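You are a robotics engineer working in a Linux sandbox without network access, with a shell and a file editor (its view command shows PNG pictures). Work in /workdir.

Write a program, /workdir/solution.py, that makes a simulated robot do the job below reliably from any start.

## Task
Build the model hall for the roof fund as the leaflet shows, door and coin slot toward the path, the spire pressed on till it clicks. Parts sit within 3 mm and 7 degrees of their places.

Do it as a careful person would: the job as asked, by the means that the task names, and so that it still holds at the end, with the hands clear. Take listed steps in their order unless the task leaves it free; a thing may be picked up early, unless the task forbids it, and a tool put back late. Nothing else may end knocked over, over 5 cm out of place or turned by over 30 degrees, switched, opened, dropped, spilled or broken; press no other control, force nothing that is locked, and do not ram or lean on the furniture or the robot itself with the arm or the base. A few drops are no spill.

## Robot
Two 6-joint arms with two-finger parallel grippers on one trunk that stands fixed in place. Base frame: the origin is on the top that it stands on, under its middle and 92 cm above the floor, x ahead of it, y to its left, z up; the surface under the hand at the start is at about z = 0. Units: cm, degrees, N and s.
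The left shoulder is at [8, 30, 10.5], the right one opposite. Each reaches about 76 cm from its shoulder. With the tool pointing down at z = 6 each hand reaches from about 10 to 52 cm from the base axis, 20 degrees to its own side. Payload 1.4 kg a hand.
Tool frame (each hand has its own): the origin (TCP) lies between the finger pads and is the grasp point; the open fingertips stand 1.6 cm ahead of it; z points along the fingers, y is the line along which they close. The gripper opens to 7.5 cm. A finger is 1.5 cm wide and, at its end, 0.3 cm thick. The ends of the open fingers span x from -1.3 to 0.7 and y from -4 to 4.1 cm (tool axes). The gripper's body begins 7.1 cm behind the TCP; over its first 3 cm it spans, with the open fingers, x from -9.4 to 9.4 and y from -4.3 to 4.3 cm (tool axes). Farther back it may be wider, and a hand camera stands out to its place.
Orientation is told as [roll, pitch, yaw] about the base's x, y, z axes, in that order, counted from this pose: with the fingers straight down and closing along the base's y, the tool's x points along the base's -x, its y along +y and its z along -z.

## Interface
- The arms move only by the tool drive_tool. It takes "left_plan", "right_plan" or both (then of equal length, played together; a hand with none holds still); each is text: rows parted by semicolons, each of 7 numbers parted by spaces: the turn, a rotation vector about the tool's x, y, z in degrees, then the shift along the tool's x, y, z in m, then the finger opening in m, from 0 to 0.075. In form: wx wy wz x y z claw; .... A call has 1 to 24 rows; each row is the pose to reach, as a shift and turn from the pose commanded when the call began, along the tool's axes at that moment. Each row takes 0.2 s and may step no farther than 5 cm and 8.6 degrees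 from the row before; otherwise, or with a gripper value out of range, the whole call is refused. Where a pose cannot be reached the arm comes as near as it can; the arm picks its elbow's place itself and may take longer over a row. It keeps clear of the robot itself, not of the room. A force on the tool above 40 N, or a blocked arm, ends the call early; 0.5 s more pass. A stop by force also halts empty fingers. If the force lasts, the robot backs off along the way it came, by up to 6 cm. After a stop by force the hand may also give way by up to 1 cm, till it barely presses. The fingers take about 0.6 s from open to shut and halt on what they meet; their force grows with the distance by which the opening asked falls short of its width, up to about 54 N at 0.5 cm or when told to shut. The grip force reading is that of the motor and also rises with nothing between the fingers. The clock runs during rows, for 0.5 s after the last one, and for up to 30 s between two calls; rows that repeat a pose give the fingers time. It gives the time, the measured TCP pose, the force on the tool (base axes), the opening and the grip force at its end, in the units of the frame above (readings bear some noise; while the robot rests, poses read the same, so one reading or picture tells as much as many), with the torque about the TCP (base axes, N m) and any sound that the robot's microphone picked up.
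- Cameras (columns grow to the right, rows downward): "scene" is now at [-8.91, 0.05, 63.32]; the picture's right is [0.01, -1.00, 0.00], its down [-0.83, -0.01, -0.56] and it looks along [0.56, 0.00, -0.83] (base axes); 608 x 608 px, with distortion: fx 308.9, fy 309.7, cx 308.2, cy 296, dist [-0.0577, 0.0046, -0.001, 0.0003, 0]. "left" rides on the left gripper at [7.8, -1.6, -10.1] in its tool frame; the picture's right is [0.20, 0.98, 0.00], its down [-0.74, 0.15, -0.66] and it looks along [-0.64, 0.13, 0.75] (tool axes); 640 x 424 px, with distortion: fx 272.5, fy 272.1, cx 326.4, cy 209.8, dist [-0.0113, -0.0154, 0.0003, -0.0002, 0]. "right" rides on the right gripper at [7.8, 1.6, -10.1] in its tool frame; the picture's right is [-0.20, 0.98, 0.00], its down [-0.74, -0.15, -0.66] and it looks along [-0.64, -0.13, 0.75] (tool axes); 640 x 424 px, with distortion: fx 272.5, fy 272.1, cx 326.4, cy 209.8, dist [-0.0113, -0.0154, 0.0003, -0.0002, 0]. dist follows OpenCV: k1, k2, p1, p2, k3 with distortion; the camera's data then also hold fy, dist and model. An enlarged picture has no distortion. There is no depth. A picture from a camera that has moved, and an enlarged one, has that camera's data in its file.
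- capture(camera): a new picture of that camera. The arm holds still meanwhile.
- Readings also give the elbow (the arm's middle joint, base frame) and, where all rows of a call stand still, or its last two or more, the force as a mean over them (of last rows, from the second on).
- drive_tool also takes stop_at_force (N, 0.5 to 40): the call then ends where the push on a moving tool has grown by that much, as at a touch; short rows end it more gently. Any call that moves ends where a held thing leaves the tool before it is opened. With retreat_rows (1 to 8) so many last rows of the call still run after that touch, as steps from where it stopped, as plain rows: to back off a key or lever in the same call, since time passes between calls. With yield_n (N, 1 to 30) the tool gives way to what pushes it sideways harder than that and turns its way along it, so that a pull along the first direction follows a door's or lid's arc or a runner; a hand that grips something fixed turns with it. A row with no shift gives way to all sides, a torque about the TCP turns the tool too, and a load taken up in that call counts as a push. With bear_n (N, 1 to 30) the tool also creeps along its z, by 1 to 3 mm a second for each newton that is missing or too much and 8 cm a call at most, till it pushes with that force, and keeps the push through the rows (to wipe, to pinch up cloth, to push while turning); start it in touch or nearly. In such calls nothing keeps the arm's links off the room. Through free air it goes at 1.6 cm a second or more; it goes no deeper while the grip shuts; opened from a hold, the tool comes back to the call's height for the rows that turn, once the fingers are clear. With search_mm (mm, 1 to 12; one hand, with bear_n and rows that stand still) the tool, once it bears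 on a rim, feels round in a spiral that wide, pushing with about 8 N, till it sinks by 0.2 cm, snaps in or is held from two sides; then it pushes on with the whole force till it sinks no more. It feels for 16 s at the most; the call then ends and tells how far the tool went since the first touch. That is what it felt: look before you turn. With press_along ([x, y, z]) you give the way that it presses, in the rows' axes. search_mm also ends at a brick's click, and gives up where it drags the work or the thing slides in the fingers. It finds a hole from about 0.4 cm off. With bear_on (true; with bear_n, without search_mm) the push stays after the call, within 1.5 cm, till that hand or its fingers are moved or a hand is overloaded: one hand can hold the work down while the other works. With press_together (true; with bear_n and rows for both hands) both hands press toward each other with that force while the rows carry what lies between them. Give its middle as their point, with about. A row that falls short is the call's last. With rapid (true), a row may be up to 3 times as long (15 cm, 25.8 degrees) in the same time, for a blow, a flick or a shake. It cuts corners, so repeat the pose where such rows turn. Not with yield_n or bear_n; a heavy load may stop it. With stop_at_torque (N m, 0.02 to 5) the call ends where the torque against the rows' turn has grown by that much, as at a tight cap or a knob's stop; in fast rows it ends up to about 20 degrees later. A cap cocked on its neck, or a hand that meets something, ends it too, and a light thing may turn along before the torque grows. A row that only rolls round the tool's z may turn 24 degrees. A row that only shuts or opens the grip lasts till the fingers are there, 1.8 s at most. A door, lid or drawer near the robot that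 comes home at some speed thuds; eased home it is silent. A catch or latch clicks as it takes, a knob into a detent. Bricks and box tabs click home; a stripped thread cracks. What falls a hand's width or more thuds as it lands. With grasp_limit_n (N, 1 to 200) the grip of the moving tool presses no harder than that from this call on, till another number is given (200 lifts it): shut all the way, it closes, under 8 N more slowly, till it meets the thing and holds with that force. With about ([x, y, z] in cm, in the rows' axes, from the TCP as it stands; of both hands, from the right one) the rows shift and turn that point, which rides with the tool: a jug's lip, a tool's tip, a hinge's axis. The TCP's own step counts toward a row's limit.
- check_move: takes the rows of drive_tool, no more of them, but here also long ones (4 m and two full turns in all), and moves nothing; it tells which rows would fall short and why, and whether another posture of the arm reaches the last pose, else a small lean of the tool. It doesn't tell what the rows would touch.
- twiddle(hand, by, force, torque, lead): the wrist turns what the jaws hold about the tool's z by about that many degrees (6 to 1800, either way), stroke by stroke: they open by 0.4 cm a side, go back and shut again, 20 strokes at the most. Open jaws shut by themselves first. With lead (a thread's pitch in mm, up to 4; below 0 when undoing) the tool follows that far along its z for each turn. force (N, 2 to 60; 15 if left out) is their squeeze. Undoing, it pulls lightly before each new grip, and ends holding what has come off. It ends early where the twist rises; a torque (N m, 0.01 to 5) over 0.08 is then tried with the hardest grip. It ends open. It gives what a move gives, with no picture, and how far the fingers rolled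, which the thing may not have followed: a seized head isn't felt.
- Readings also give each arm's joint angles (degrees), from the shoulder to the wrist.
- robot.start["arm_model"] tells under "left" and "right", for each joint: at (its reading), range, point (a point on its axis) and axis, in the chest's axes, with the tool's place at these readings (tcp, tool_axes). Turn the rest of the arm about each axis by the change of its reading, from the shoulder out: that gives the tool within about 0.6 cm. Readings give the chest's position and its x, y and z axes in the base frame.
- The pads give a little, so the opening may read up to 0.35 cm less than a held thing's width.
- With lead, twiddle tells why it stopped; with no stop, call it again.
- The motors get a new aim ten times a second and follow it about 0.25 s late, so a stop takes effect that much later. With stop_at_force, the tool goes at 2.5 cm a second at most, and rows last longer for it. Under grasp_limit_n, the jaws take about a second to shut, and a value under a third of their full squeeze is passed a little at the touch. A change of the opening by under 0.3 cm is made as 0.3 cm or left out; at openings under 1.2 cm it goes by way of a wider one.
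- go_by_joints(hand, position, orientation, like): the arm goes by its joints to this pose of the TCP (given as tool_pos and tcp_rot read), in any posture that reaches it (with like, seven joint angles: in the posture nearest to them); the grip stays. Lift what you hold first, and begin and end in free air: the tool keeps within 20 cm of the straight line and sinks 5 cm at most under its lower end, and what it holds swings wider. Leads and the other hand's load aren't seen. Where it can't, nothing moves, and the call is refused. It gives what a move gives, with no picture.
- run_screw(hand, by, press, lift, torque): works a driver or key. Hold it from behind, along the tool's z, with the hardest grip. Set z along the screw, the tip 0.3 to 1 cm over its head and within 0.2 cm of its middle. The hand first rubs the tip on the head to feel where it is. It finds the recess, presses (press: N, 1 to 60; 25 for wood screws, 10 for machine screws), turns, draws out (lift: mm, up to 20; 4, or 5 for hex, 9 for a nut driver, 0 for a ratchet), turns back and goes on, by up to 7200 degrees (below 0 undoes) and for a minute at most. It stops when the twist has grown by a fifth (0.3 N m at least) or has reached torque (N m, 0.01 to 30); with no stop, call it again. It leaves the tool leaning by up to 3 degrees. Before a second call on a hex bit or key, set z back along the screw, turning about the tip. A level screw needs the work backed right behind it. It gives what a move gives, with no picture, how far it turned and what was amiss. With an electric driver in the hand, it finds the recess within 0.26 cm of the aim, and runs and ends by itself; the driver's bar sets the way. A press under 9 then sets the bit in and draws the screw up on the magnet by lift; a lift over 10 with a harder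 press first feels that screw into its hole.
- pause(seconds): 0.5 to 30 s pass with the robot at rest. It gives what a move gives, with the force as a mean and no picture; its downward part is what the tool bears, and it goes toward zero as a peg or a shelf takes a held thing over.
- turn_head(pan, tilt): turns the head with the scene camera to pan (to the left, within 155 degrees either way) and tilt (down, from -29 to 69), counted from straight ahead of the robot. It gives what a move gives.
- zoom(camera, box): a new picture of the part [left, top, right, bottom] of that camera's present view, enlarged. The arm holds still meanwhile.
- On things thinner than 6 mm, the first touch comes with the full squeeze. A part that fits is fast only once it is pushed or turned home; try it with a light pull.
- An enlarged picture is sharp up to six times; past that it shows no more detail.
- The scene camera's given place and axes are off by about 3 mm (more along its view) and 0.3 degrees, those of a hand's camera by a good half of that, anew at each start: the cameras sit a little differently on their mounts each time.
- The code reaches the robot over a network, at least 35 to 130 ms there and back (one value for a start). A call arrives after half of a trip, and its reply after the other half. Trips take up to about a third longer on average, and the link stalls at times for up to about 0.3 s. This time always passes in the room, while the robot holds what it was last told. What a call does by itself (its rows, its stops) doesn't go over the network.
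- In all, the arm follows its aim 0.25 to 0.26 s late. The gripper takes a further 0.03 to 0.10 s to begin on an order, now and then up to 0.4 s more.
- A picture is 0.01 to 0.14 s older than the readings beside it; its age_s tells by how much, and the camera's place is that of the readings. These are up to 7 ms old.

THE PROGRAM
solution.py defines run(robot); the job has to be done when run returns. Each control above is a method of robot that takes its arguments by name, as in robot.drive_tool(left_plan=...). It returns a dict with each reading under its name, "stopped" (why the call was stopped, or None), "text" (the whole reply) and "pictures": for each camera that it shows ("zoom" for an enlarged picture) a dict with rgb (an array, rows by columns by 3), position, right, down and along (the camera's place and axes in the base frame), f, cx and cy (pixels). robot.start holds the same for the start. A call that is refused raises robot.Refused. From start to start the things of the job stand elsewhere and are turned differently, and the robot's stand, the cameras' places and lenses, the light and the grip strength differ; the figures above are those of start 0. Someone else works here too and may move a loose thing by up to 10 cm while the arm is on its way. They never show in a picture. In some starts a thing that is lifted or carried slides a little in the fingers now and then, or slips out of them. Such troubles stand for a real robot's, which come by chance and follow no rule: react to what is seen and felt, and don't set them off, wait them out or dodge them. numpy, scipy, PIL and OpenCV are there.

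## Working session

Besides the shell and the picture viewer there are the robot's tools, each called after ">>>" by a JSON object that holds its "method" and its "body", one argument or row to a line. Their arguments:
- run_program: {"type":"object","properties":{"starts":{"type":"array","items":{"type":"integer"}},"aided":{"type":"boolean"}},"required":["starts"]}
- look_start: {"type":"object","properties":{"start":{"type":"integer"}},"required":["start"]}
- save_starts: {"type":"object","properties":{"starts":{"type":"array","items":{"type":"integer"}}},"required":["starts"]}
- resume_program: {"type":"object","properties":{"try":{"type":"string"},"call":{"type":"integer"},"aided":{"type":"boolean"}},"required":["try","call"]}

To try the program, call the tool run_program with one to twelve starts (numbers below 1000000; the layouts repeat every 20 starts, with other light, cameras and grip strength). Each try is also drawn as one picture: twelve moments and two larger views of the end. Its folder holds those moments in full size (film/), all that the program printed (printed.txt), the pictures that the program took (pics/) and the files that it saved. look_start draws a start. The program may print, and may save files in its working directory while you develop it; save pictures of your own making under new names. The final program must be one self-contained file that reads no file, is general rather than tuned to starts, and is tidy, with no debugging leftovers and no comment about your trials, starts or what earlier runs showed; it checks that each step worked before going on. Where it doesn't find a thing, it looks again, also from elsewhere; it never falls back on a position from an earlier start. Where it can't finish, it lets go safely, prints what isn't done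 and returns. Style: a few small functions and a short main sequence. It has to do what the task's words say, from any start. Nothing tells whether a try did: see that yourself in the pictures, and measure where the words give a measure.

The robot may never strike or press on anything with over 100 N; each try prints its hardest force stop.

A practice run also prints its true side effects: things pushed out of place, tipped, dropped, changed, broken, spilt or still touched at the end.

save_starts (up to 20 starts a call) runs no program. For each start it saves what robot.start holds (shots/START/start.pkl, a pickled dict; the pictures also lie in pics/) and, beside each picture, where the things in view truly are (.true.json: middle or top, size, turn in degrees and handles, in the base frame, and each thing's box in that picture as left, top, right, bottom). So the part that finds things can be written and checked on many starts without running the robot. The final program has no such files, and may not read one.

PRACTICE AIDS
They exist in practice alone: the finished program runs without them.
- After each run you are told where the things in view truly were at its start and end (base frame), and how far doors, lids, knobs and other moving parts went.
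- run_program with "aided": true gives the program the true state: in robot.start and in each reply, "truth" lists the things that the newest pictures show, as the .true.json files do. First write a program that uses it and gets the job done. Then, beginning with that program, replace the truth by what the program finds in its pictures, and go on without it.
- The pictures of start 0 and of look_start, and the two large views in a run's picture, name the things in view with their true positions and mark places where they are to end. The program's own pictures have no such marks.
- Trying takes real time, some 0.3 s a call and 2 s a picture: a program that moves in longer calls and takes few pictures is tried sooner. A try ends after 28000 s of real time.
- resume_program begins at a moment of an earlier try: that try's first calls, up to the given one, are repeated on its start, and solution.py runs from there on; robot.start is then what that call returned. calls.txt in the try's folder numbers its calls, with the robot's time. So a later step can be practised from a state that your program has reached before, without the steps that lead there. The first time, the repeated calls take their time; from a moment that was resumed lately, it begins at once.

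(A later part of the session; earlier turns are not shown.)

```bash
cd /workdir; cat src/f_find.py src/g_site.py
```

```text
# ---------------------------------------------------------------- finding parts in the head camera

# hue (degrees), its tolerance, and the ranges of saturation and of brightness against the table's white
COLOURS = {"lawn": (110, 25, (0.25, 1), (0.3, 2)), "leaf": (125, 35, (0.2, 1), (0.08, 0.6)),
           "teal": (172, 20, (0.25, 1), (0.15, 2)), "red": (2, 12, (0.42, 1), (0.2, 2)),
           "orange": (17, 8, (0.58, 1), (0.3, 2)), "yellow": (48, 9, (0.6, 1), (0.45, 2)),
           "slate": (222, 40, (0.06, 0.5), (0.18, 0.7)), "white": (0, 180, (0, 0.22), (0.6, 3)),
           "grey": (0, 180, (0, 0.22), (0.3, 0.95)), "blue": (218, 15, (0.55, 1), (0.15, 2)),
           "wood": (33, 10, (0.3, 0.68), (0.5, 2))}


def table_white(view):
    pixels = view.rgb.reshape(-1, 3).astype(float)
    low, high = pixels.min(1), pixels.max(1)
    return np.median(pixels[(low > 0.7 * high) & (high > np.percentile(high, 60)) & (high < 250)], axis=0)


def colour_mask(view, white, name):
    balanced = cv2.GaussianBlur(view.rgb / white, (0, 0), 0.8).astype(np.float32)
    hue, saturation, value = np.moveaxis(cv2.cvtColor(balanced, cv2.COLOR_RGB2HSV), 2, 0)
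    middle, tolerance, (low, high), (dark, bright) = COLOURS[name]
    return ((np.abs((hue - middle + 180) % 360 - 180) <= tolerance) & (saturation >= low) & (saturation <= high)
            & (value >= dark) & (value <= bright)).astype(np.float32)


def outline_mask(view, point_sets):
    mask = np.zeros(view.size[::-1], np.uint8)
    for points in point_sets:
        cv2.fillConvexPoly(mask, cv2.convexHull(np.round(view.project(points)).astype(np.int32)), 1)
    return mask


def silhouette(view, thing):
    return outline_mask(view, [apply(thing.pose, corners) for corners in thing.shape.corners
                               if corners[:, 2].max() > thing.shape.sunk])


def on_plane(view, pixel, z):
    ray = view.ray(pixel)
    return view.pose[:3, 3] + ray * (z - view.pose[2, 3]) / ray[2]


def colour_spots(mask, size, count):
    """The pixels about which most of a patch of that size has the colour, and least of its surroundings."""
    blur = lambda width: cv2.blur(cv2.blur(mask, (int(width) | 1,) * 2), (int(width) | 1,) * 2)
    density, spots = blur(0.6 * size) - 0.7 * blur(2.4 * size), []
    while len(spots) < count and density.max() > 0.1:
        row, column = np.unravel_index(density.argmax(), density.shape)
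        spots.append(np.array([column, row], float))
        cv2.circle(density, (int(column), int(row)), int(size * 0.6), 0, -1)
    return spots


def candidates(view, maps, colour, kind, ground, others, count):
    """Standing poses of that kind of part that the view supports, as (score, thing), the best first."""
    shape, period = KINDS[kind].shape, KINDS[kind].period
    extent = np.ptp(shape.outline, axis=0)
    scale = view.f / norm(on_plane(view, view.size / 2, ground) - view.pose[:3, 3])
    size, results = scale * np.sqrt(extent[1] * max(extent[0], 0.7 * extent[2])), []
    for spot in colour_spots(colour, size, count):
        x, y, _ = on_plane(view, spot, ground + 0.6 * extent[2])
        middle, guesses = np.array([x, y, ground + extent[2] / 2]), []
        for yaw in np.arange(0, period, 600 / max(extent[1] * scale, 40)):
            thing = Thing(kind, shape, upright(x, y, ground, yaw))
            points, directions = edge_points(view, [thing], [], spacing=max(3, size / 12))
            if len(points) > 12:
                shift, score = best_shift(view, maps, points, directions, int(size * 0.35) + 4)
                thing.pose[:2, 3] = on_plane(view, view.project(middle) + shift, middle[2])[:2]
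                guesses.append((score, thing))
        for _, thing in sorted(guesses, key=lambda guess: -guess[0])[:4]:
            thing.pose = fit([view], [thing], others, thing.pose, KINDS[kind].standing, (4, 2))[0] @ thing.pose
            filled = colour[silhouette(view, thing) > 0].sum() / (silhouette(view, thing).sum() + 1)
            results.append((agreement([view], [thing], others) * min(1, filled / 0.5), thing))
    return sorted(results, key=lambda result: -result[0])


def board_outline(view, white, plate):
    """The corners of the wooden board that the plate lies on."""
    lawn = cv2.dilate(silhouette(view, plate), np.ones((7, 7), np.uint8))
    wood = cv2.morphologyEx(colour_mask(view, white, "wood").astype(np.uint8), cv2.MORPH_OPEN, np.ones((3, 3), np.uint8))
    labels = cv2.connectedComponents(wood | lawn)[1]
    pixels = np.argwhere(labels == np.median(labels[lawn > 0]))[:, ::-1]
    rim = [on_plane(view, pixel, plate.pose[2, 3])[:2] for pixel in cv2.convexHull(pixels.astype(np.int32))[:, 0]]
    return cv2.boxPoints(cv2.minAreaRect(np.float32(rim))).astype(float)


def stitch(tiles):
    """One picture from enlarged ones that share their camera."""
    f = min(tile["f"] for tile in tiles)
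    spans = np.array([(np.array([[0, 0], tile["rgb"].shape[1::-1]]) - (tile["cx"], tile["cy"])) * f / tile["f"] for tile in tiles])
    centre, size = -spans.min((0, 1)), np.ptp(spans, axis=(0, 1)).astype(int)
    rgb = np.zeros((size[1], size[0], 3), np.uint8)
    for tile, span in zip(tiles, spans):
        scale = f / tile["f"]
        matrix = np.c_[scale * np.eye(2), span[0] + centre + (scale - 1) / 2]
        cv2.warpAffine(np.ascontiguousarray(tile["rgb"]), matrix, tuple(map(int, size)), rgb, cv2.INTER_LINEAR, cv2.BORDER_TRANSPARENT)
    return dict(tiles[0], rgb=rgb, f=f, cx=centre[0], cy=centre[1])


def door_shows(view, blue, wall):
    """How much of the wall's door is blue in the view."""
    door = apply(wall.pose, [(-0.4, y, z) for y in (-0.7, 0.7) for z in (2, 3, 4)])
    return read_pixels(blue, view.project(door)).mean() * (1 - hidden(door - 0.3 * wall.pose[:3, 0], view.pose[:3, 3], [wall]).mean())


def print_shows(view, sign):
    """Above zero if the sign's front is turned to the camera and bears print, below zero if it is so turned and bare."""
    face = apply(sign.pose, [(-0.4, y, z) for y in np.linspace(-1.5, 1.5, 30) for z in np.linspace(3.7, 4.9, 8)])
    shade = read_pixels(view.image, view.project(face))[:, 0]
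    return (sign.pose[:3, 0] @ (sign.pose[:3, 3] - view.pose[:3, 3]) > 0) * np.sign(shade.std() / shade.mean() - 0.08) / 2


def find_parts(view, white, board, ground, kinds, known):
    """Finds one standing part for each of the kinds, among things that are known already."""
    maps, found = edge_maps(view, 1.5), []
    free = outline_mask(view, [level(board, ground) + level(0.9 * board + 0.1 * board.mean(0), ground + 4)])
    for thing in known:
        free &= 1 - silhouette(view, thing)
    for kind in kinds:
        colour = colour_mask(view, white, KINDS[kind].colour) * free
        results = candidates(view, maps, colour, kind, ground, known + found, 6)
        if kind == "door wall":
            blue = colour_mask(view, white, "blue")
            results.sort(key=lambda result: -result[0] * (1 + door_shows(view, blue, result[1])))
        if kind == "sign":
            results += [(score, copy_of(sign, sign.pose @ upright(0, 0, 0, 180))) for score, sign in results]
            results.sort(key=lambda result: -result[0] * (1 + print_shows(view, result[1])))
        LOG.append(("find", kind, [(s, t.pose) for s, t in results[:5]])) #dev
        if results and results[0][0] > 0.45:
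            found.append(results[0][1])
            free &= 1 - cv2.dilate(silhouette(view, found[-1]), np.ones((5, 5), np.uint8))
    return found


# ---------------------------------------------------------------- the work place

IN_FINGERS = np.array([0.3, 0.1, 0.3, 0.8 * DEG, 4 * DEG, 0.4 * DEG])


def hand_points(arm, opening):
    """Points on the fingers, the gripper's body, the wrist and the camera, in the tool's frame."""
    points = []
    for z in np.linspace(1.7, -6.8, 18):
        far, near, thick = (np.interp(z, FINGER[:, 0], column) for column in FINGER.T[1:])
        points += [(x, side * (opening / 2 + y), z) for x in np.linspace(far, near, 6) for side in (-1, 1) for y in (0, thick)]
    points += itertools.product(np.linspace(-9.3, 1.8, 8), np.linspace(-5.5, 5.5, 9), (-6.8, -10))
    points += [point for z in (-13, -16, -20) for point in level(circle(-3.5, 0, 4.5, 12), z)]
    points += [arm.mount[:3, 3] + corner for corner in itertools.product((-1.4, 0, 1.4), repeat=3)]
    return np.vstack([points, np.linspace(arm.mount[:3, 3], (3, 0, -13), 6)])


def trust_depth(motion, part, eye):
    """The motion, with no more of it along the line of sight than goes with a slide that shows across it."""
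    middle = part.outline.mean(0)
    ray, shift = unit(middle - eye), apply(motion, middle) - middle
    slide = norm(np.cross(shift, ray)) + 2 * norm(offset(np.eye(4), motion)[3:])
    allowed = 0.06 + 2 * max(slide - 0.2, 0)
    return frame(ray * (np.clip(shift @ ray, -allowed, allowed) - shift @ ray)) @ motion


class Site:
    """The arms, the board, and every part as it was last seen."""

    def __init__(self, robot):
        self.robot, self.arms = robot, [Arm(robot, side) for side in ("left", "right")]
        self.arms[0].other, self.arms[1].other = self.arms[::-1]
        self.plate, self.loose, self.built = None, [], []
        self.board, self.ground = None, 0.0

    @property
    def standing(self):
        return [thing for thing in self.built + self.loose if not thing.held]

    @property
    def on_top(self):
        """The roof and what is built on it."""
        return [thing for thing in self.built if thing.kind in ("roof", "chimney", "tower", "spire")]

    def gaps(self, points, things):
        """How far the points are from each thing, from the board, from what is round it and from the leaflet."""
        gaps = []
        for thing in things:
            local = apply(inv(thing.pose), points)
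            gaps.append(min((local @ planes[:, :3].T + planes[:, 3]).max(1).min() for planes in thing.shape.solids))
        outward = unit(self.board + np.roll(self.board, 1, axis=0) - 2 * self.board.mean(0))
        beyond = points[:, :2] @ outward.T - (self.board * outward).sum(1)
        height, (near, *sides, far) = points[:, 2] - self.ground, outward[:, 0].argsort()
        return np.array(gaps + [height.min(), np.maximum(2 - beyond[:, sides].max(1), height - 9).min(),
                                (0.5 * height - 0.87 * beyond[:, far]).min()])

    def headroom(self, arm, points, joints, gap, floor=0.0):
        """The lift of the shoulder from which on the points of the hand keep this gap from everything and stay above the floor."""
        for lift in np.arange(40, -1, -2) * DEG:
            lifted = apply(arm.forward(joints - SHOULDER * lift)[0], points)
            near = [thing for thing in self.standing if thing.outline[:, 2].max() > lifted[:, 2].min() - gap]
            if lifted[:, 2].min() < self.ground + floor or self.gaps(lifted, near).min() < gap:
                return lift + 2 * DEG
        return 0.0

    def swing(self, arm, joints, opening=None, short=0.0):
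        """Takes the hand over everything to these joint angles; its shoulder stops short, the more where room is scarce."""
        points, start = hand_points(arm, max(arm.width, opening or 0)), arm.joints
        if arm.part:
            points = np.vstack([points, apply(arm.hold, arm.part.shape.outline)])
        arm.error = np.zeros(6)
        lifts = np.array([self.headroom(arm, points, one, 2.5, 8) for one in np.linspace(start, joints, 15)])
        lifts = np.max([np.r_[lifts[1:], 0], lifts, np.r_[0, lifts[:-1]]], axis=0)
        path = list(np.linspace(start, joints, 15) - np.outer(lifts + PLAY[1], SHOULDER))
        end = joints - SAG - SHOULDER * max(short, self.headroom(arm, points, joints, 1.1))
        arm.drive([path[0]] * 2)
        arm.drive(path[1:] + [path[-1], end, end], opening)

    def approach(self, arm, goal, opening=None):
        """Swings to a pose a little above and behind the goal."""
        for back in (2, 0):
            joints = arm.posture(frame(goal[:3, 2] * (-back, -back, 0)) @ goal)
            if joints is not None and arm.margin(joints) > 0:
                return self.swing(arm, joints, opening, 4 * DEG)
        raise Trouble("a pose is out of reach")

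    def park(self, arm):
        if norm(arm.joints - PARKED) > 10 * DEG:
            self.swing(arm, PARKED)
            arm.anchor(PARKED)

    def marks(self):
        return [thing for thing in self.standing if not thing.strayed]

    def locate(self, arm, view):
        """Tells from a picture of the hand camera where the hand truly is; False if the picture is not as it should be.
        A loose part that is missing where it stood is marked, and no longer gone by."""
        for _ in range(2):
            guess, arm.error = arm.pose, np.zeros(6)
            view.pose, others = arm.pose @ arm.mount, self.in_view(arm)
            motion, found = register(view, self.marks(), others, arm.pose[:3, 3], arm.doubt(), arm.pose @ inv(guess))
            arm.believe(inv(motion) @ arm.pose)
            view.pose, others = arm.pose @ arm.mount, self.in_view(arm)
            LOG.append(("located", found, offset(np.eye(4), inv(arm.pose) @ motion @ arm.pose), np.sqrt(np.diag(arm.doubt())))) #dev
            gone = [part for part in self.loose if 0.4 < found < 0.85 and part in self.marks()
                    and len(edge_points(view, [part], others)[0]) > 25 and agreement([view], [part], others) < 0.25]
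            if len(gone) != 1:
                break
            gone[0].strayed = True
            LOG.append(("strayed " + gone[0].kind, found)) #dev
        self.found = found #dev
        if found > 0.7:
            arm.learn(arm.pose, certainty(view, self.marks(), others, arm.pose[:3, 3]))
        elif found < 0.55:
            arm.error = np.zeros(6)
        return found >= 0.55 or len(edge_points(view, self.marks(), others)[0]) < 40

    def look(self, arm, about=None, marks=None, needed=True):
        """Pictures of the hand camera, which also tell where the hand truly is: a wide one, and one enlarged about some points."""
        wide = View(self.robot.capture(camera=arm.side)["pictures"][arm.side])
        views, located = [wide], self.locate(arm, wide)
        found = self.found #dev
        wide.pose = arm.pose @ arm.mount
        if about is not None and located:
            pixels = np.clip(wide.project(about), 0, wide.size)
            half = wide.size / 2 * np.clip(((np.ptp(pixels, axis=0) + 24) / wide.size).max(), 0.25, 0.8)
            middle = np.clip((pixels.min(0) + pixels.max(0)) / 2, half, wide.size - half)
            box = [int(value) for value in np.r_[middle - half, middle + half]]
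            views.append(View(self.robot.zoom(camera=arm.side, box=box)["pictures"]["zoom"]))
            views[1].pose = wide.pose
            motion, found = fit(views, marks or self.marks(), self.in_view(arm), frame(arm.pose[:3, 3]), arm.doubt(), (4, 2),
                                expected=arm.pose @ inv(arm.forward(arm.joints)[0]))
            if found > 0.5:
                arm.believe(inv(motion) @ arm.pose)
        for view in views:
            view.pose = arm.pose @ arm.mount
            LOG.append(("look", arm.side, view, [copy_of(t, t.pose) for t in self.in_view(arm)], found, arm.joints, arm.error, arm.pose)) #dev
        if needed and not located:
            raise Trouble("the hand camera does not show what it should")
        return views

    def calibrate(self, arm):
        """Looks at the board from above, from some places and turned in some ways, to learn how the arm's readings are off."""
        toward = unit((self.plate.pose[:3, 3] - arm.pivots[0]) * (1, 1, 0))
        across = np.cross((0, 0, 1), toward)
        for ahead, aside, roll in ((-7, 0, 0), (-3, 8, 60), (-12, -6, -60), (6, 0, 100)):
            place = self.plate.pose[:3, 3] + ahead * toward + aside * across + (0, 0, 16)
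            heading = np.arctan2(*(place - arm.pivots[0])[1::-1]) / DEG
            joints = arm.posture(frame(place, tool_turn(heading, 16) @ rot((0, 0, roll * DEG))))
            if joints is not None and arm.margin(joints) > 2:
                self.swing(arm, joints)
                self.look(arm, needed=False)
        self.park(arm)
        if not arm.sightings:
            raise Trouble(f"the {arm.side} hand camera does not show the board")

    def in_view(self, arm):
        """All that the hand camera may show, with the hand and what it holds at their present places."""
        hand = Thing("hand", finger_shape(arm.width, 0.15), arm.pose)
        hand.held = True
        if arm.part:
            arm.part.pose = arm.load
        return self.built + self.loose + [hand]

    def refit(self, arm, views, thing, spread, reaches=(8, 4, 2)):
        """Moves a standing thing to where the views show it; gives the share of its edges that were found."""
        motion, found = fit(views, [thing], self.in_view(arm), thing.pose, spread, reaches)
        LOG.append(("refit", thing.kind, motion @ thing.pose, found, offset(thing.pose, motion @ thing.pose))) #dev
        if found > 0.45:
            thing.pose = motion @ thing.pose
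        return found

    def check_hold(self, arm, views):
        """Sees how the part lies in the fingers, which keep it square but may let it slide."""
        others, tool = [thing for thing in self.in_view(arm) if thing is not arm.part], arm.pose
        first = copy_of(arm.part, tool @ arm.first_hold)
        refine = lambda guess: fit(views, [first], others, tool, IN_FINGERS, (4, 3, 2), guess)
        motion, found = refine(arm.load @ inv(first.pose))
        if found < 0.8:
            results = [refine(guess) for guess in slide_guesses(views[0], first, others, tool)]
            motion, found = max(results + [(motion, found + 0.03)], key=lambda result: result[1])
        LOG.append(("refit", "held " + first.kind, motion @ first.pose, found, offset(np.eye(4), inv(tool) @ motion @ tool))) #dev
        if found < 0.45:
            raise Trouble(f"the {first.kind} is not seen in the fingers")
        arm.hold = inv(tool) @ trust_depth(motion, first, views[0].pose[:3, 3]) @ first.pose

    def survey(self):
        """An enlarged head camera view of the whole board, with the arms out of the way, and the table's white."""
        for arm in self.arms:
            self.park(arm)
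        wide = View(self.robot.capture(camera="scene")["pictures"]["scene"])
        white = table_white(wide)
        if self.plate is None:
            results = candidates(wide, edge_maps(wide, 1.3), colour_mask(wide, white, "lawn"), "plate", 2.0, [], 3)
            if not results or results[0][0] < 0.5:
                raise Trouble("the base plate was not found")
            self.board = board_outline(wide, white, results[0][1])
        pixels = wide.project(level(self.board, self.ground) + level(self.board, self.ground + 6))
        low, high = np.clip(pixels.min(0), 0, None), np.minimum(pixels.max(0), wide.size)
        side = int(max(high[1] - low[1], (high[0] - low[0]) / 3) + 8)
        corners = np.clip([(x, (low[1] + high[1] - side) / 2) for x in np.linspace(low[0], high[0] - side, 3)], 0, wide.size - side)
        view = View(stitch([self.robot.zoom(camera="scene", box=[x, y, x + side, y + side])["pictures"]["zoom"]
                            for x, y in corners.astype(int).tolist()]))
        if self.plate is None:
            self.plate = plate = results[0][1]
            plate.pose = fit([view], [plate], [], plate.pose, [1, 1, 1, 1e-4, 1e-4, 5 * DEG], (10, 5, 2))[0] @ plate.pose
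            self.built, self.ground = [plate], plate.pose[2, 3]
        shift = fit([view], [self.plate], self.built, self.plate.pose, [0.2, 0.2, 1e-3, 1e-4, 1e-4, DEG], (6, 3, 2))[0]
        view.pose = inv(shift) @ view.pose
        LOG.append(("plate shift", offset(self.plate.pose, shift @ self.plate.pose))) #dev
        return view, white


# ---------------------------------------------------------------- choosing the hand and the grasp

def grasp_frame(turn, lean, pad):
    axes = tool_turn(turn, lean)
    return frame(pad - 0.7 * axes[:, 2], axes)


def clear_height(part, grasp):
    """How far the hand has to rise to get its fingertips off the part."""
    return part.shape.outline[:, 2].max() - apply(grasp, (0, 0, 1.7))[2] + 0.6


def stance_cost(site, arm, part, place, grasp, rise, opening):
    """How awkward it is to hold the part at this place and rise from it; infinite where it can't be done."""
    pose, others = place @ grasp, [thing for thing in site.standing if thing is not part]
    postures = [arm.posture(raised(pose, height)) for height in (0, rise)]
    margin = min(-1 if joints is None else min(arm.margin(joints), joints[2] / DEG - 28) for joints in postures)
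    if margin < 4:
        return np.inf
    hand = hand_points(arm, opening)
    fingers, body = (np.vstack([apply(raised(pose, height), points) for height in np.linspace(0, rise, 4)])
                     for points in (hand[hand[:, 2] > -6.7], hand[hand[:, 2] <= -6.7]))
    gaps = np.minimum(site.gaps(fingers, others), site.gaps(body, others) - 0.8)
    if gaps.min() < 0.05:
        return np.inf
    unseen = hidden(apply(raised(place, 1), part.shape.outline), (raised(pose, 1) @ arm.mount)[:3, 3], others).mean()
    return np.exp(-gaps / 0.6).sum() + 2 / margin + 4 * unseen + norm(pose[:2, 3] - arm.pivots[0, :2]) / 60


def best_plan(site, parts, seats, entry):
    """The best way to take one of the parts to one of the seats: (cost, part, arm, grasp, width, seat's number), or None."""
    picks, best, least = [], None, np.inf
    for part, arm, lean in itertools.product(parts, site.arms, range(-24, 49, 4)):
        for turn, width, pad in KINDS[part.kind].grips:
            picks.append((((lean - 12) / 25) ** 2, part, arm, grasp_frame(turn, lean, pad), width))
    for cost, part, arm, grasp, width in sorted(picks, key=lambda pick: pick[0]):
        rise = clear_height(part, grasp)
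        if cost + 1.2 > least:
            break
        cost += stance_cost(site, arm, part, part.pose, grasp, max(rise, part.shape.sunk + 1), width + 1.6)
        for number, seat in enumerate(seats):
            if cost + 0.6 < least:
                total = cost + stance_cost(site, arm, part, seat, grasp, max(rise, entry + 1), width + 1)
                if total < least:
                    best, least = (total, part, arm, grasp, width, number), total
    LOG.append(("plan", least, best and (best[1].kind, best[2].side) + best[3:])) #dev
    return best
```

```bash
cd /workdir; cat src/h_work.py src/i_place.py src/j_main.py
```

```text
# ---------------------------------------------------------------- picking

KIT = ["roof", "long wall", "door wall"] + ["short wall"] * 2 + ["post"] * 4 + ["tower", "step", "chimney", "spire", "tree", "sign"]
SEATED = np.array([0.04, 0.04, 0.5, DEG, DEG, 3 * DEG])
ON_SEAT = np.array([0.2, 0.2, 0.01, 0.2 * DEG, 0.2 * DEG, 1.5 * DEG])
BUILT_IN = np.array([0.03, 0.03, 0.01, 0.2 * DEG, 0.2 * DEG, 1 * DEG])


def take_stock(site):
    """Sees by the head camera how the roof sits within its play, and finds the parts that are not built in yet."""
    view, white = site.survey()
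    if site.on_top:
        motion, found = fit([view], site.on_top, site.standing, site.on_top[0].pose, ON_SEAT, (5, 3, 2))
        LOG.append(("roof", found, offset(site.plate.pose @ upright(HOUSE_X, 0, 7.8), motion @ site.on_top[0].pose), offset(site.on_top[0].pose, motion @ site.on_top[0].pose))) #dev
        for thing in site.on_top if found > 0.6 else []:
            thing.pose = motion @ thing.pose
    site.loose = [part for part in site.loose if not part.strayed and agreement([view], [part], site.standing) > 0.55]
    kinds = list(KIT)
    for thing in site.standing[1:]:
        kinds.remove(thing.kind)
    site.loose += find_parts(view, white, site.board, site.ground, kinds, site.standing)
    LOG.append(("survey", view, [copy_of(t, t.pose) for t in site.standing])) #dev


def spot(site, arm, part, close=False):
    views = site.look(arm, part.outline if close else None)
    if site.refit(arm, views, part, KINDS[part.kind].standing * (1, 1, 1, 1, 1, 0.2), (5, 3, 2)) < 0.55:
        part.strayed = True
        raise Trouble(f"the {part.kind} is not where it was")


def pick(site, arm, part, grasp, width):
    rise = clear_height(part, grasp)
    site.approach(arm, raised(part.pose @ grasp, rise), min(width + 1.6, 7.5))
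    spot(site, arm, part)
    arm.glide(raised(part.pose @ grasp, rise), pace=0.8)
    spot(site, arm, part, close=True)
    arm.glide(raised(part.pose @ grasp, 0.1), pace=0.5)
    for _ in range(3):
        spot(site, arm, part)
        miss = offset(np.eye(4), inv(arm.pose) @ part.pose @ grasp)
        LOG.append(("grasp miss", miss)) #dev
        if norm(miss[:3] / (0.25, 0.15, 0.25)) < 1:
            break
        arm.settle(arm.reach(arm.over(part.pose @ grasp, 0.6)))
        arm.dip(arm.pose[2, 3] - (part.pose @ grasp)[2, 3])
    arm.grip(0)
    if not width - 0.45 < arm.width < width + 0.45:
        raise Trouble(f"the fingers did not close on the {part.kind}")
    arm.hold = arm.first_hold = twist(miss * (1, 0, 1, 0, 1, 0), np.zeros(3)) @ inv(grasp)
    arm.part, part.held, arm.clicked = part, True, False
    arm.rise(part.shape.sunk + 1)


# ---------------------------------------------------------------- placing

class Seat:
    """A place for a kind of part on a built one; depth is the way from the first touch to home."""

    def __init__(self, kind, base, place, depth, yaw=0):
        self.kind, self.base, self.place, self.depth, self.yaw = kind, base, place, depth, yaw
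        self.in_grooves = kind.endswith("wall") and depth > 3

    def turned(self, angle):
        return Seat(self.kind, self.base, self.place, self.depth, self.yaw + angle)

    def alike(self):
        return [self.turned(angle) for angle in range(0, 360, max(KINDS[self.kind].period, 30))]

    def nominal(self, site):
        return next(thing for thing in site.built if thing.kind == self.base).pose @ upright(*self.place, self.yaw)

    def mates(self, site):
        """The built parts that guide this one, but for the plate."""
        if self.in_grooves:
            posts = [thing for thing in site.built if thing.kind == "post"]
            return sorted(posts, key=lambda post: norm(post.pose[:2, 3] - self.nominal(site)[:2, 3]))[:2]
        return [thing for thing in site.built[1:] if thing.kind == self.base]

    def marks(self, site):
        """The built parts to go by: those on the roof for a seat up there, else those below it."""
        if self.kind == "roof":
            return site.marks()
        return [thing for thing in site.built if (thing in site.on_top) == (self.base != "plate")]

    def pose(self, site):
        pose = self.nominal(site)
        if self.in_grooves:
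            one, other = (apply(inv(pose) @ post.pose, (0, 0, 8)) for post in self.mates(site))
            pose = pose @ upright(*(one + other)[:2] / 2, 0, -(one[0] - other[0]) / (one[1] - other[1]) / DEG)
        return pose


def present_seat(site, part):
    """The place where a loose part stands, as a seat to put it back in."""
    pose = inv(site.plate.pose) @ part.pose
    return Seat(part.kind, "plate", pose[:3, 3], part.shape.sunk, np.arctan2(pose[1, 0], pose[0, 0]) / DEG)


def sight(site, arm, seat, close=False):
    """Looks at the held part and its seat; gives the part's pose at the mouth of the seat."""
    mouth, corners = raised(seat.pose(site), seat.depth), arm.part.shape.outline
    about = np.vstack([apply(arm.load, corners), apply(raised(mouth, -0.6), corners)])
    views = site.look(arm, about if close else None, seat.marks(site))
    for mate in seat.mates(site) if close else []:
        site.refit(arm, views, mate, BUILT_IN, (3, 2))
    site.check_hold(arm, views)
    return raised(seat.pose(site), seat.depth)


def side_miss(arm, mouth):
    """How far the held part's foot would miss the mouth if the shoulder lowered it."""
    turn = (mouth[2, 3] - arm.load[2, 3]) / arm.forward(arm.joints)[1][2, 1]
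    there = arm.forward(arm.joints + arm.error + SHOULDER * turn)[0] @ arm.hold
    corners = arm.part.shape.outline
    foot = corners[corners[:, 2] < 0.01] * (KINDS[arm.part.kind].period > 1)
    LOG.append(("miss", offset(there, mouth), arm.load[2, 3] - mouth[2, 3])) #dev
    return norm((apply(there, foot) - apply(mouth, foot))[:, :2], axis=1).max()


def line_up(site, arm, seat, bias):
    """Brings the held part over the mouth of its seat, so that the shoulder alone can put it in."""
    for _ in range(5):
        mouth = bias @ sight(site, arm, seat, close=True)
        height, miss = arm.load[2, 3] - mouth[2, 3], side_miss(arm, mouth)
        if miss < 0.07 and height < 1.5:
            break
        if miss > 0.4 or not 0.35 < height < 1.5:
            arm.settle(arm.reach(arm.over(mouth @ inv(arm.hold), 1.0)))
        for _ in range(3):
            if side_miss(arm, mouth) > 0.045:
                arm.settle(arm.trim(mouth), WRIST)
    return mouth


def enter(site, arm, seat):
    """Gets the held part's foot into its seat. A picture tells least about the way along the line of sight,
    so that is where it tries next if the foot stalls on the rim."""
    way, ray, side = min(seat.depth, 0.6), unit((arm.load - arm.pose @ arm.mount)[:3, 3] * (1, 1, 0)), 0
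    for bias in (0, 0.13, -0.13, 0.26, -0.26):
        mouth = line_up(site, arm, seat, frame(ray * bias * side))
        arm.dip(arm.load[2, 3] - mouth[2, 3] + way)
        for force in (5, 8, 11):
            if mouth[2, 3] - arm.load[2, 3] < 0.7 * way:
                arm.push(force)
                LOG.append(("pushed", force, mouth[2, 3] - arm.load[2, 3], arm.force)) #dev
        arm.relax()
        mouth = sight(site, arm, seat, close=True)
        sunk = mouth[2, 3] - arm.load[2, 3]
        LOG.append(("entered", offset(mouth, arm.load))) #dev
        if sunk > 0.7 * way - 0.1:
            return
        side = side or np.sign(sunk - 0.05)
        arm.dip(-0.9)
    raise Trouble(f"the {seat.kind} did not go into its place")


def lower(site, arm, seat):
    """Slides the held part home, with a tremor where it sticks."""
    height, stuck = arm.load[2, 3] - seat.pose(site)[2, 3], 0
    while height > 0.08 and stuck < (4 if height > 0.3 else 2 if height > 0.15 else 1):
        if stuck:
            arm.push(2 + 2 * stuck)
            arm.relax()
        else:
            arm.glide(raised(seat.pose(site), max(height - 2.2, -0.2)) @ inv(arm.hold), pace=0.2)
        site.look(arm, needed=False)
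        LOG.append(("lowered", offset(seat.pose(site), arm.load), stuck)) #dev
        before, height = height, arm.load[2, 3] - seat.pose(site)[2, 3]
        stuck = stuck + 1 if height > before - 0.1 else 0
    if height > 0.6:
        raise Trouble(f"the {seat.kind} sticks on its way in")


def press(arm):
    """Presses the held part down, harder and harder, till it clicks."""
    for force in (6, 10, 13, 16, 19, 22, 24, 26, 28, 30, 30):
        if not arm.clicked:
            arm.push(force)
            LOG.append(("pressed", arm.clicked, force, arm.force)) #dev
    arm.relax()
    if not arm.clicked:
        raise Trouble(f"the {arm.part.kind} did not click")


def release(arm, width):
    """Opens the fingers and lifts them clear of the part."""
    part, grasp = arm.part, inv(arm.hold)
    arm.relax()
    part.pose = arm.load
    arm.part, part.held, arm.sag = None, False, SAG.copy()
    arm.grip(width + 1)
    arm.rise(clear_height(part, grasp))


def check_seated(site, arm, part, seat):
    """Sees whether the part has come to rest in its seat: by the hand camera and, if that leaves doubt, by the head camera."""
    views = site.look(arm, part.outline, seat.marks(site), needed=False)
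    let_go_at = part.pose
    if seat.depth:
        part.pose = seat.pose(site)
    found = site.refit(arm, views, part, SEATED if seat.depth else KINDS[part.kind].standing)
    miss, seen_at = offset(seat.nominal(site), part.pose), part.pose if found > 0.55 else let_go_at
    LOG.append(("placed " + seat.kind, found, miss)) #dev
    if found > 0.55 and not seat.depth:
        return
    if arm.clicked or found > 0.55 and norm(miss[:3]) < 0.25 and norm(miss[3:5]) < 2.5 * DEG:
        part.pose = seat.pose(site)
        site.refit(arm, views, part, BUILT_IN, (5, 3, 2))
        return
    part.pose = seat.pose(site)
    motion, found = fit([site.survey()[0]], [part], site.standing, part.pose, ON_SEAT, (6, 3, 2))
    miss = offset(part.pose, motion @ part.pose)
    LOG.append(("placed (head) " + seat.kind, found, miss)) #dev
    if found < 0.6 or norm(miss[:3]) > 0.2:
        part.pose = seen_at
        raise Trouble(f"the {seat.kind} does not sit in its place")


def place(site, arm, seat, width):
    part = arm.part
    site.check_hold(arm, site.look(arm, needed=False))
    site.approach(arm, raised(seat.pose(site), seat.depth + 1) @ inv(arm.hold))
    mouth = sight(site, arm, seat)
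    if arm.load[2, 3] > mouth[2, 3] + 4.5:
        arm.glide(frame(arm.pose[:3, 2] * (-1, -1, 0)) @ raised(mouth, 3) @ inv(arm.hold), pace=0.6)
        mouth = sight(site, arm, seat)
    arm.glide(arm.over(mouth @ inv(arm.hold), 1.0), pace=0.5)
    if seat.depth:
        enter(site, arm, seat)
    lower(site, arm, seat)
    if seat.base == "tower":
        press(arm)
    arm.clicked &= seat.base == "tower"
    release(arm, width)
    check_seated(site, arm, part, seat)


def withdraw(site, arm, seat):
    """Takes the held part back out of a seat that it may be in."""
    arm.relax()
    height = seat.pose(site)[2, 3] + seat.depth + 1.5 - arm.load[2, 3]
    arm.rise(np.clip(height, 0.5, seat.depth + 1.5))


def set_down(site, arm, seat, width):
    """Lowers the held part onto a seat as well as it is known to lie in the fingers, and lets go."""
    goal = seat.pose(site) @ inv(arm.hold)
    site.approach(arm, raised(goal, seat.depth + 1))
    site.look(arm, needed=False)
    arm.glide(raised(goal, seat.depth + 1))
    site.look(arm, needed=False)
    arm.glide(goal, pace=0.2)
    release(arm, width)


# ---------------------------------------------------------------- the leaflet's steps

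FRONT, BACK = HOUSE_X - POST_X, HOUSE_X + POST_X
LEAFLET = [Seat("post", "plate", (x, y, 0.6), 1.4, yaw) for x, y, yaw in
           ((BACK, -POST_Y, 180), (BACK, POST_Y, -90), (FRONT, -POST_Y, 90), (FRONT, POST_Y, 0))] + [
    Seat("short wall", "plate", (HOUSE_X, POST_Y, 2), 6.6, 90),
    Seat("short wall", "plate", (HOUSE_X, -POST_Y, 2), 6.6, 90),
    Seat("long wall", "plate", (BACK, 0, 2), 6.6),
    Seat("door wall", "plate", (FRONT, 0, 2), 6.6),
    Seat("step", "plate", (-3.05, 0, 1.5), 0.5),
    Seat("roof", "plate", (HOUSE_X, 0, 7.8), 0.8),
    Seat("chimney", "roof", (2.6, -5.2, 4.2), 1.0),
    Seat("tower", "roof", (0, 0, 5.39), 1.0),
    Seat("spire", "tower", (0, 0, 3.8), 1.0),
    Seat("tree", "plate", (-5.6, 6.6, 0.5), 1.5),
    Seat("sign", "plate", (-5.6, -6.6, 0.5), 1.5)]


def plan_for(site, parts, seats):
    plan = best_plan(site, parts, [seat.pose(site) for seat in seats], seats[0].depth)
    return plan and plan[:-1] + (seats[plan[-1]],)


def detour(site, parts, seat):
    """A plan that sets a part down where it can be taken anew for its seat, or None."""
    rest = Seat("step", "plate", (-6.2, 0, 2), 0) if seat.kind == "step" else seat
    plans = []
    for angle in (0, 90, -90):
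        first = plan_for(site, parts, [rest.turned(angle)])
        if first:
            part, pose = first[1], first[1].pose
            part.pose = first[-1].pose(site)
            second = plan_for(site, [part], seat.alike())
            part.pose = pose
            if second:
                plans.append((first[0] + second[0], first))
    return min(plans, key=lambda plan: plan[0])[1] if plans else None


def transfer(site, plan):
    """Takes a part to its seat. If it won't go in at two tries, it is put back."""
    _, part, arm, grasp, width, seat = plan
    site.park(arm.other)
    pick(site, arm, part, grasp, width)
    origin = present_seat(site, part)
    if seat.in_grooves and norm(part.pose[:2, 3] - seat.pose(site)[:2, 3]) < 1:
        withdraw(site, arm, seat)
    for goal in (seat, seat, origin):
        try:
            place(site, arm, goal, width)
            break
        except Trouble as trouble:
            LOG.append(("trouble", "held: " + str(trouble))) #dev
            if not arm.still_holds():
                raise
            print("Trying anew:", trouble)
            withdraw(site, arm, goal)
    if arm.part:
        set_down(site, arm, origin, width)
    if goal is origin:
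        raise Trouble(f"the {part.kind} was put back")
    return part


def fit_in(site, seat):
    parts = [part for part in site.loose if part.kind == seat.kind]
    if not parts:
        raise Trouble(f"no {seat.kind} was found")
    plan = plan_for(site, parts, seat.alike())
    if plan is None:
        first = detour(site, parts, seat)
        plan = first and plan_for(site, [transfer(site, first)], seat.alike())
    if plan is None:
        raise Trouble(f"no way was found to bring the {seat.kind} to its place")
    part = transfer(site, plan)
    site.loose.remove(part)
    site.built.append(part)


def clear_hands(site):
    """Lets go and gets the hands up from the work."""
    for arm in site.arms:
        if arm.still_holds():
            release(arm, arm.width)
        elif norm(arm.joints - PARKED) > 10 * DEG:
            arm.grip(min(max(arm.opening, arm.width + 1), 7.5))
            arm.rise(2)


def build(site, seat, afresh):
    """Builds one part in. After a mishap it clears the hands, looks at the board anew and tries again."""
    for _ in range(5):
        try:
            if afresh or any(part.strayed for part in site.loose):
                clear_hands(site)
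                take_stock(site)
            return fit_in(site, seat)
        except Trouble as trouble:
            print("Trying anew:", trouble)
            LOG.append(("trouble", str(trouble))) #dev
            afresh = True
    raise Trouble(f"the {seat.kind} could not be built in")


def begin(site):
    for arm in site.arms:
        arm.anchor(arm.joints - SHOULDER * 20 * DEG)
        arm.anchor(PARKED)
    site.robot.turn_head(pan=0, tilt=55)
    take_stock(site)
    for arm in site.arms:
        site.calibrate(arm)
```

```bash
cd /workdir; cat devlog.py devrun.py mk.sh rl.py sm.py ed.py dev.py; ls runs runs/015* | head -80
```

```text
import pickle, time, traceback
def plain(v):
    if isinstance(v, View):
        d = {k: x for k, x in v.__dict__.items() if k not in ("image", "rgb")}
        return {"view": dict(d, jpg=cv2.imencode(".jpg", v.rgb, [cv2.IMWRITE_JPEG_QUALITY, 97, cv2.IMWRITE_JPEG_SAMPLING_FACTOR, cv2.IMWRITE_JPEG_SAMPLING_FACTOR_444])[1])}
    if isinstance(v, Thing):
        return {"thing": (v.kind, v.pose, v.held, 2 * np.abs(v.shape.corners[0][:, 1]).min() + 0.3, v.strayed)}
    return [plain(x) for x in v] if isinstance(v, (list, tuple)) else v
class Log:
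    def append(self, entry):
        with open("log.pkl", "ab") as file:
            pickle.dump(plain(entry), file)
LOG = Log()

def run(robot):
    site = Site(robot)
    todo = PARTS.get(robot.start["head pan, tilt"][0], range(15))
    try:
        begin(site)
        for number in todo:
            LOG.append(("step", number, max(a.reply["t"] for a in site.arms), time.process_time()))
            build(site, LEAFLET[number], number > 0 and LEAFLET[number].base != LEAFLET[number - 1].base)
        take_stock(site)
    except Exception:
        print(traceback.format_exc()[-200:])
        LOG.append(("trouble", traceback.format_exc()))
#!/bin/bash
cd /workdir; (cat src/[a-z]_*.py devlog.py devrun.py; echo "PARTS = ${1:-dict()}") > solution.py; python3 -c "import ast;ast.parse(open('solution.py').read())"; python3 -m pyflakes solution.py 2>/dev/null | head
from dev import *
def unplain(v):
    if isinstance(v,dict) and 'view' in v:
        w=View.__new__(View); w.__dict__.update(v['view']); w.rgb=cv2.imdecode(w.jpg,1) if 'jpg' in v['view'] else w.rgb; w.image=cv2.GaussianBlur(w.rgb.astype(np.float32),(0,0),.8); w.image*=130/w.image.mean(); return w
    if isinstance(v,dict) and 'thing' in v:
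        k,p,h=v['thing'][:3]; t=Thing(k,KINDS[k].shape if k in KINDS else finger_shape(v['thing'][3] if len(v['thing'])>3 else 0,.15),p); t.held=h; t.strayed=len(v['thing'])>4 and v['thing'][4]; return t
    return [unplain(x) for x in v] if isinstance(v,list) else v
def load(run):
    L=[]; f=open(f'runs/{run}/log.pkl','rb')
    while True:
        try: L.append(pickle.load(f))
        except Exception: return L[0] if len(L)==1 else L
def show(L,a=0,b=None):
    for i,e in list(enumerate(L))[a:b]:
        k=e[0]
        if k=='drive': print(i,'drive',e[1][0],len(e[2]),'q',(e[3]/DEG).round(1),'q-c',((e[3]-e[2][-1])/DEG).round(2),'w',e[4],'F',e[5],e[6] or '')
        elif k=='look': print(i,'look f=%d found %.2f'%(e[2]['view']['f'],e[4]),'err',(e[6]/DEG).round(2))
        elif k=='refit': print(i,'  refit',e[1],'%.2f'%e[3],fmt(e[4]))
        elif k=='plan': print(i,'PLAN',round(e[1],2),e[2] and (e[2][:2],'lean %.0f'%(np.arcsin(-e[2][2][2,0])/DEG)))
        elif k in('find','survey','show','print'): pass
        else: print(i,k,*[fmt(x) if isinstance(x,np.ndarray) and x.shape==(6,) else np.round(x,3) if not isinstance(x,str) else x for x in e[1:]])
def ov(L,i,z=1):
    e=unplain(L[i]); v,T=(e[2],e[3]) if e[0]=='look' else (e[1],e[2])
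    return overlay(v,[t for t in T if t.kind!='hand'],T,z)
def sheet(L,idx,cols=3,w=640,raw=False,out='pics/m.png'): mont([unplain(L[i][2]).rgb[...,::-1].copy() if raw else ov(L,i) for i in idx],cols,w,out,idx)
if __name__=='__main__': show(load(sys.argv[1]),*map(int,sys.argv[2:]))
def sheet2(L,idx,cols=2,w=900):
    """overlay with the refits that follow each look"""
    ims=[]
    for i in idx:
        while L[i][0]!='look': i-=1
        e=unplain(L[i]); v,T=e[2],e[3]; j=i+1
        while L[j][0] in('refit','look') and not(L[j][0]=='look' and j>i+1):
            if L[j][0]=='refit':
                p=min([t for t in T if t.kind==L[j][1].replace('held ','')],key=lambda t:norm(t.pose[:3,3]-L[j][2][:3,3])); p.pose=L[j][2]
            j+=1
        ims.append(overlay(v,[t for t in T if t.kind!='hand'],T,w/640))
    mont(ims,cols,w,'pics/m.png',idx)
from rl import *
def summary(run,full=False):
    L=load(run); out=['== '+run]; n=0; pushes=[]; hold=None
    for i,e in enumerate(L):
        k=e[0]
        if k=='step': out.append('%d S%d t=%.0f'%(i,e[1],e[2])); cpu=e[3]
        elif k=='drive':
            n+=len(e[2])==18
            if e[6]: out.append('   %d STOP %s'%(i,e[6][:110]))
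        elif k=='grasp miss': n=0; hold=None
        elif k=='refit' and e[1].startswith('held'):
            if hold is not None and (norm(e[4][:3]-hold[:3])>.15 or norm(e[4][3:]-hold[3:])>2*DEG): out.append('   %d SLID %s %.2f %s'%(i,e[1],e[3],fmt(e[4]-hold)))
            hold=e[4]
        elif k=='pushed': pushes.append(round(float(e[2]),2))
        elif k=='entered':
            if pushes or e[1][2]>-.3 or full: out[-1]+=' | ent%d %s n%d %s'%(i,fmt(e[1])[:3],n,pushes)
            pushes=[]
        elif k=='lowered' and (full or e[2]>1): out[-1]+=' low%.2f'%e[1][2]
        elif k.startswith('placed'): out[-1]+=' | %s %.2f %s'%(k[7:],e[1],fmt(e[2])[:3])
        elif k=='trouble': out.append('   %d TROUBLE %s'%(i,e[1][-160:]))
        elif k.startswith('strayed'): out[-1]+=' %s@%d'%(k,i)
        elif k=='located' and e[1]<.6: out[-1]+=' loc%d:%.2f'%(i,e[1])
        elif k=='roof': out[-1]+=' | ROOF %.2f %s'%(e[1],fmt(e[2])[[0,1,5]])
        elif k=='pressed' and e[1]: out[-1]+=' click@%d'%e[2]
    print('\n'.join(o for o in out if full or len(o.split('|'))>2 or not ' S' in o[:7] or any(w in o for w in('loc','stray','low','ROOF','click','SLID','STOP'))),'\n   cpu',round(cpu),out[-1][:20])
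if __name__=='__main__':
    for r in sys.argv[2:]: summary(sys.argv[1]+'_start'+r.rstrip('f'),r.endswith('f'))
def sub(f,a,b):
    f='/workdir/src/'+f if f[1]=='_' else f
    s=open(f).read(); assert s.count(a)==1,(f,a,s.count(a)); open(f,'w').write(s.replace(a,b))
def between(f,a,b,new):
    f='/workdir/src/'+f if f[1]=='_' else f
    s=open(f).read(); i=s.index(a); j=s.index(b,i) if b else len(s); open(f,'w').write(s[:i]+new+s[j:])
import glob,pickle,sys,json,time
exec(''.join(open(f).read() for f in sorted(glob.glob('/workdir/src/[a-z]_*.py'))))
from mont import mont
LOG=[]
np.set_printoptions(precision=3,suppress=True,linewidth=200)
def overlay(view,things,others=(),z=1,solids=()):
    im=cv2.resize(view.rgb[...,::-1],None,fx=z,fy=z,interpolation=cv2.INTER_CUBIC)
    P,D=edge_points(view,things,others,spacing=5/z)
    for u in view.project(P): cv2.circle(im,tuple(np.round(((u+.5)*z-.5)*16).astype(int)),12,(255,0,255),-1,cv2.LINE_AA,4)
    for t in solids:
        for c in t.shape.corners:
            u=(view.project(apply(t.pose,c))+.5)*z-.5
            cv2.polylines(im,[cv2.convexHull(np.clip(u,-3000,3000).astype(np.int32))],True,(0,255,255),1,cv2.LINE_AA)
    return im
def read_pose(r,h): return frame(r[h+'_tool_pos'],Rotation.from_euler('xyz',r[h+'_tcp_rot'],degrees=True).as_matrix()@np.diag([-1.,1,-1]))
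def fmt(d): return np.r_[d[:3],d[3:]/DEG].round(2)
runs:
002_start1
003_start6
004_start6
005_start0
006_start7
007_start0
008_start1
008_start11
008_start4
008_start9
009_start0
010_start0
010_start2
010_start6
010_start7
010_start8
011_start0
011_start1
011_start4
011_start9
012_start0
012_start1
012_start11
012_start2
012_start6
012_start9
013_start0
013_start1
013_start11
013_start2
013_start4
013_start6
013_start9
014_start0
014_start1
014_start11
014_start2
014_start4
014_start9
015_start1
015_start23
015_start26
015_start27
015_start28
015_start29
015_start30
015_start31
015_start32
015_start4

runs/015_start1:
calls.txt
film
film.png
log.pkl
pics
printed.txt
solution.py

runs/015_start23:
calls.txt
film
film.png
log.pkl
pics
printed.txt
solution.py

runs/015_start26:
calls.txt
film
film.png
log.pkl
pics
printed.txt
solution.py

runs/015_start27:
calls.txt
```

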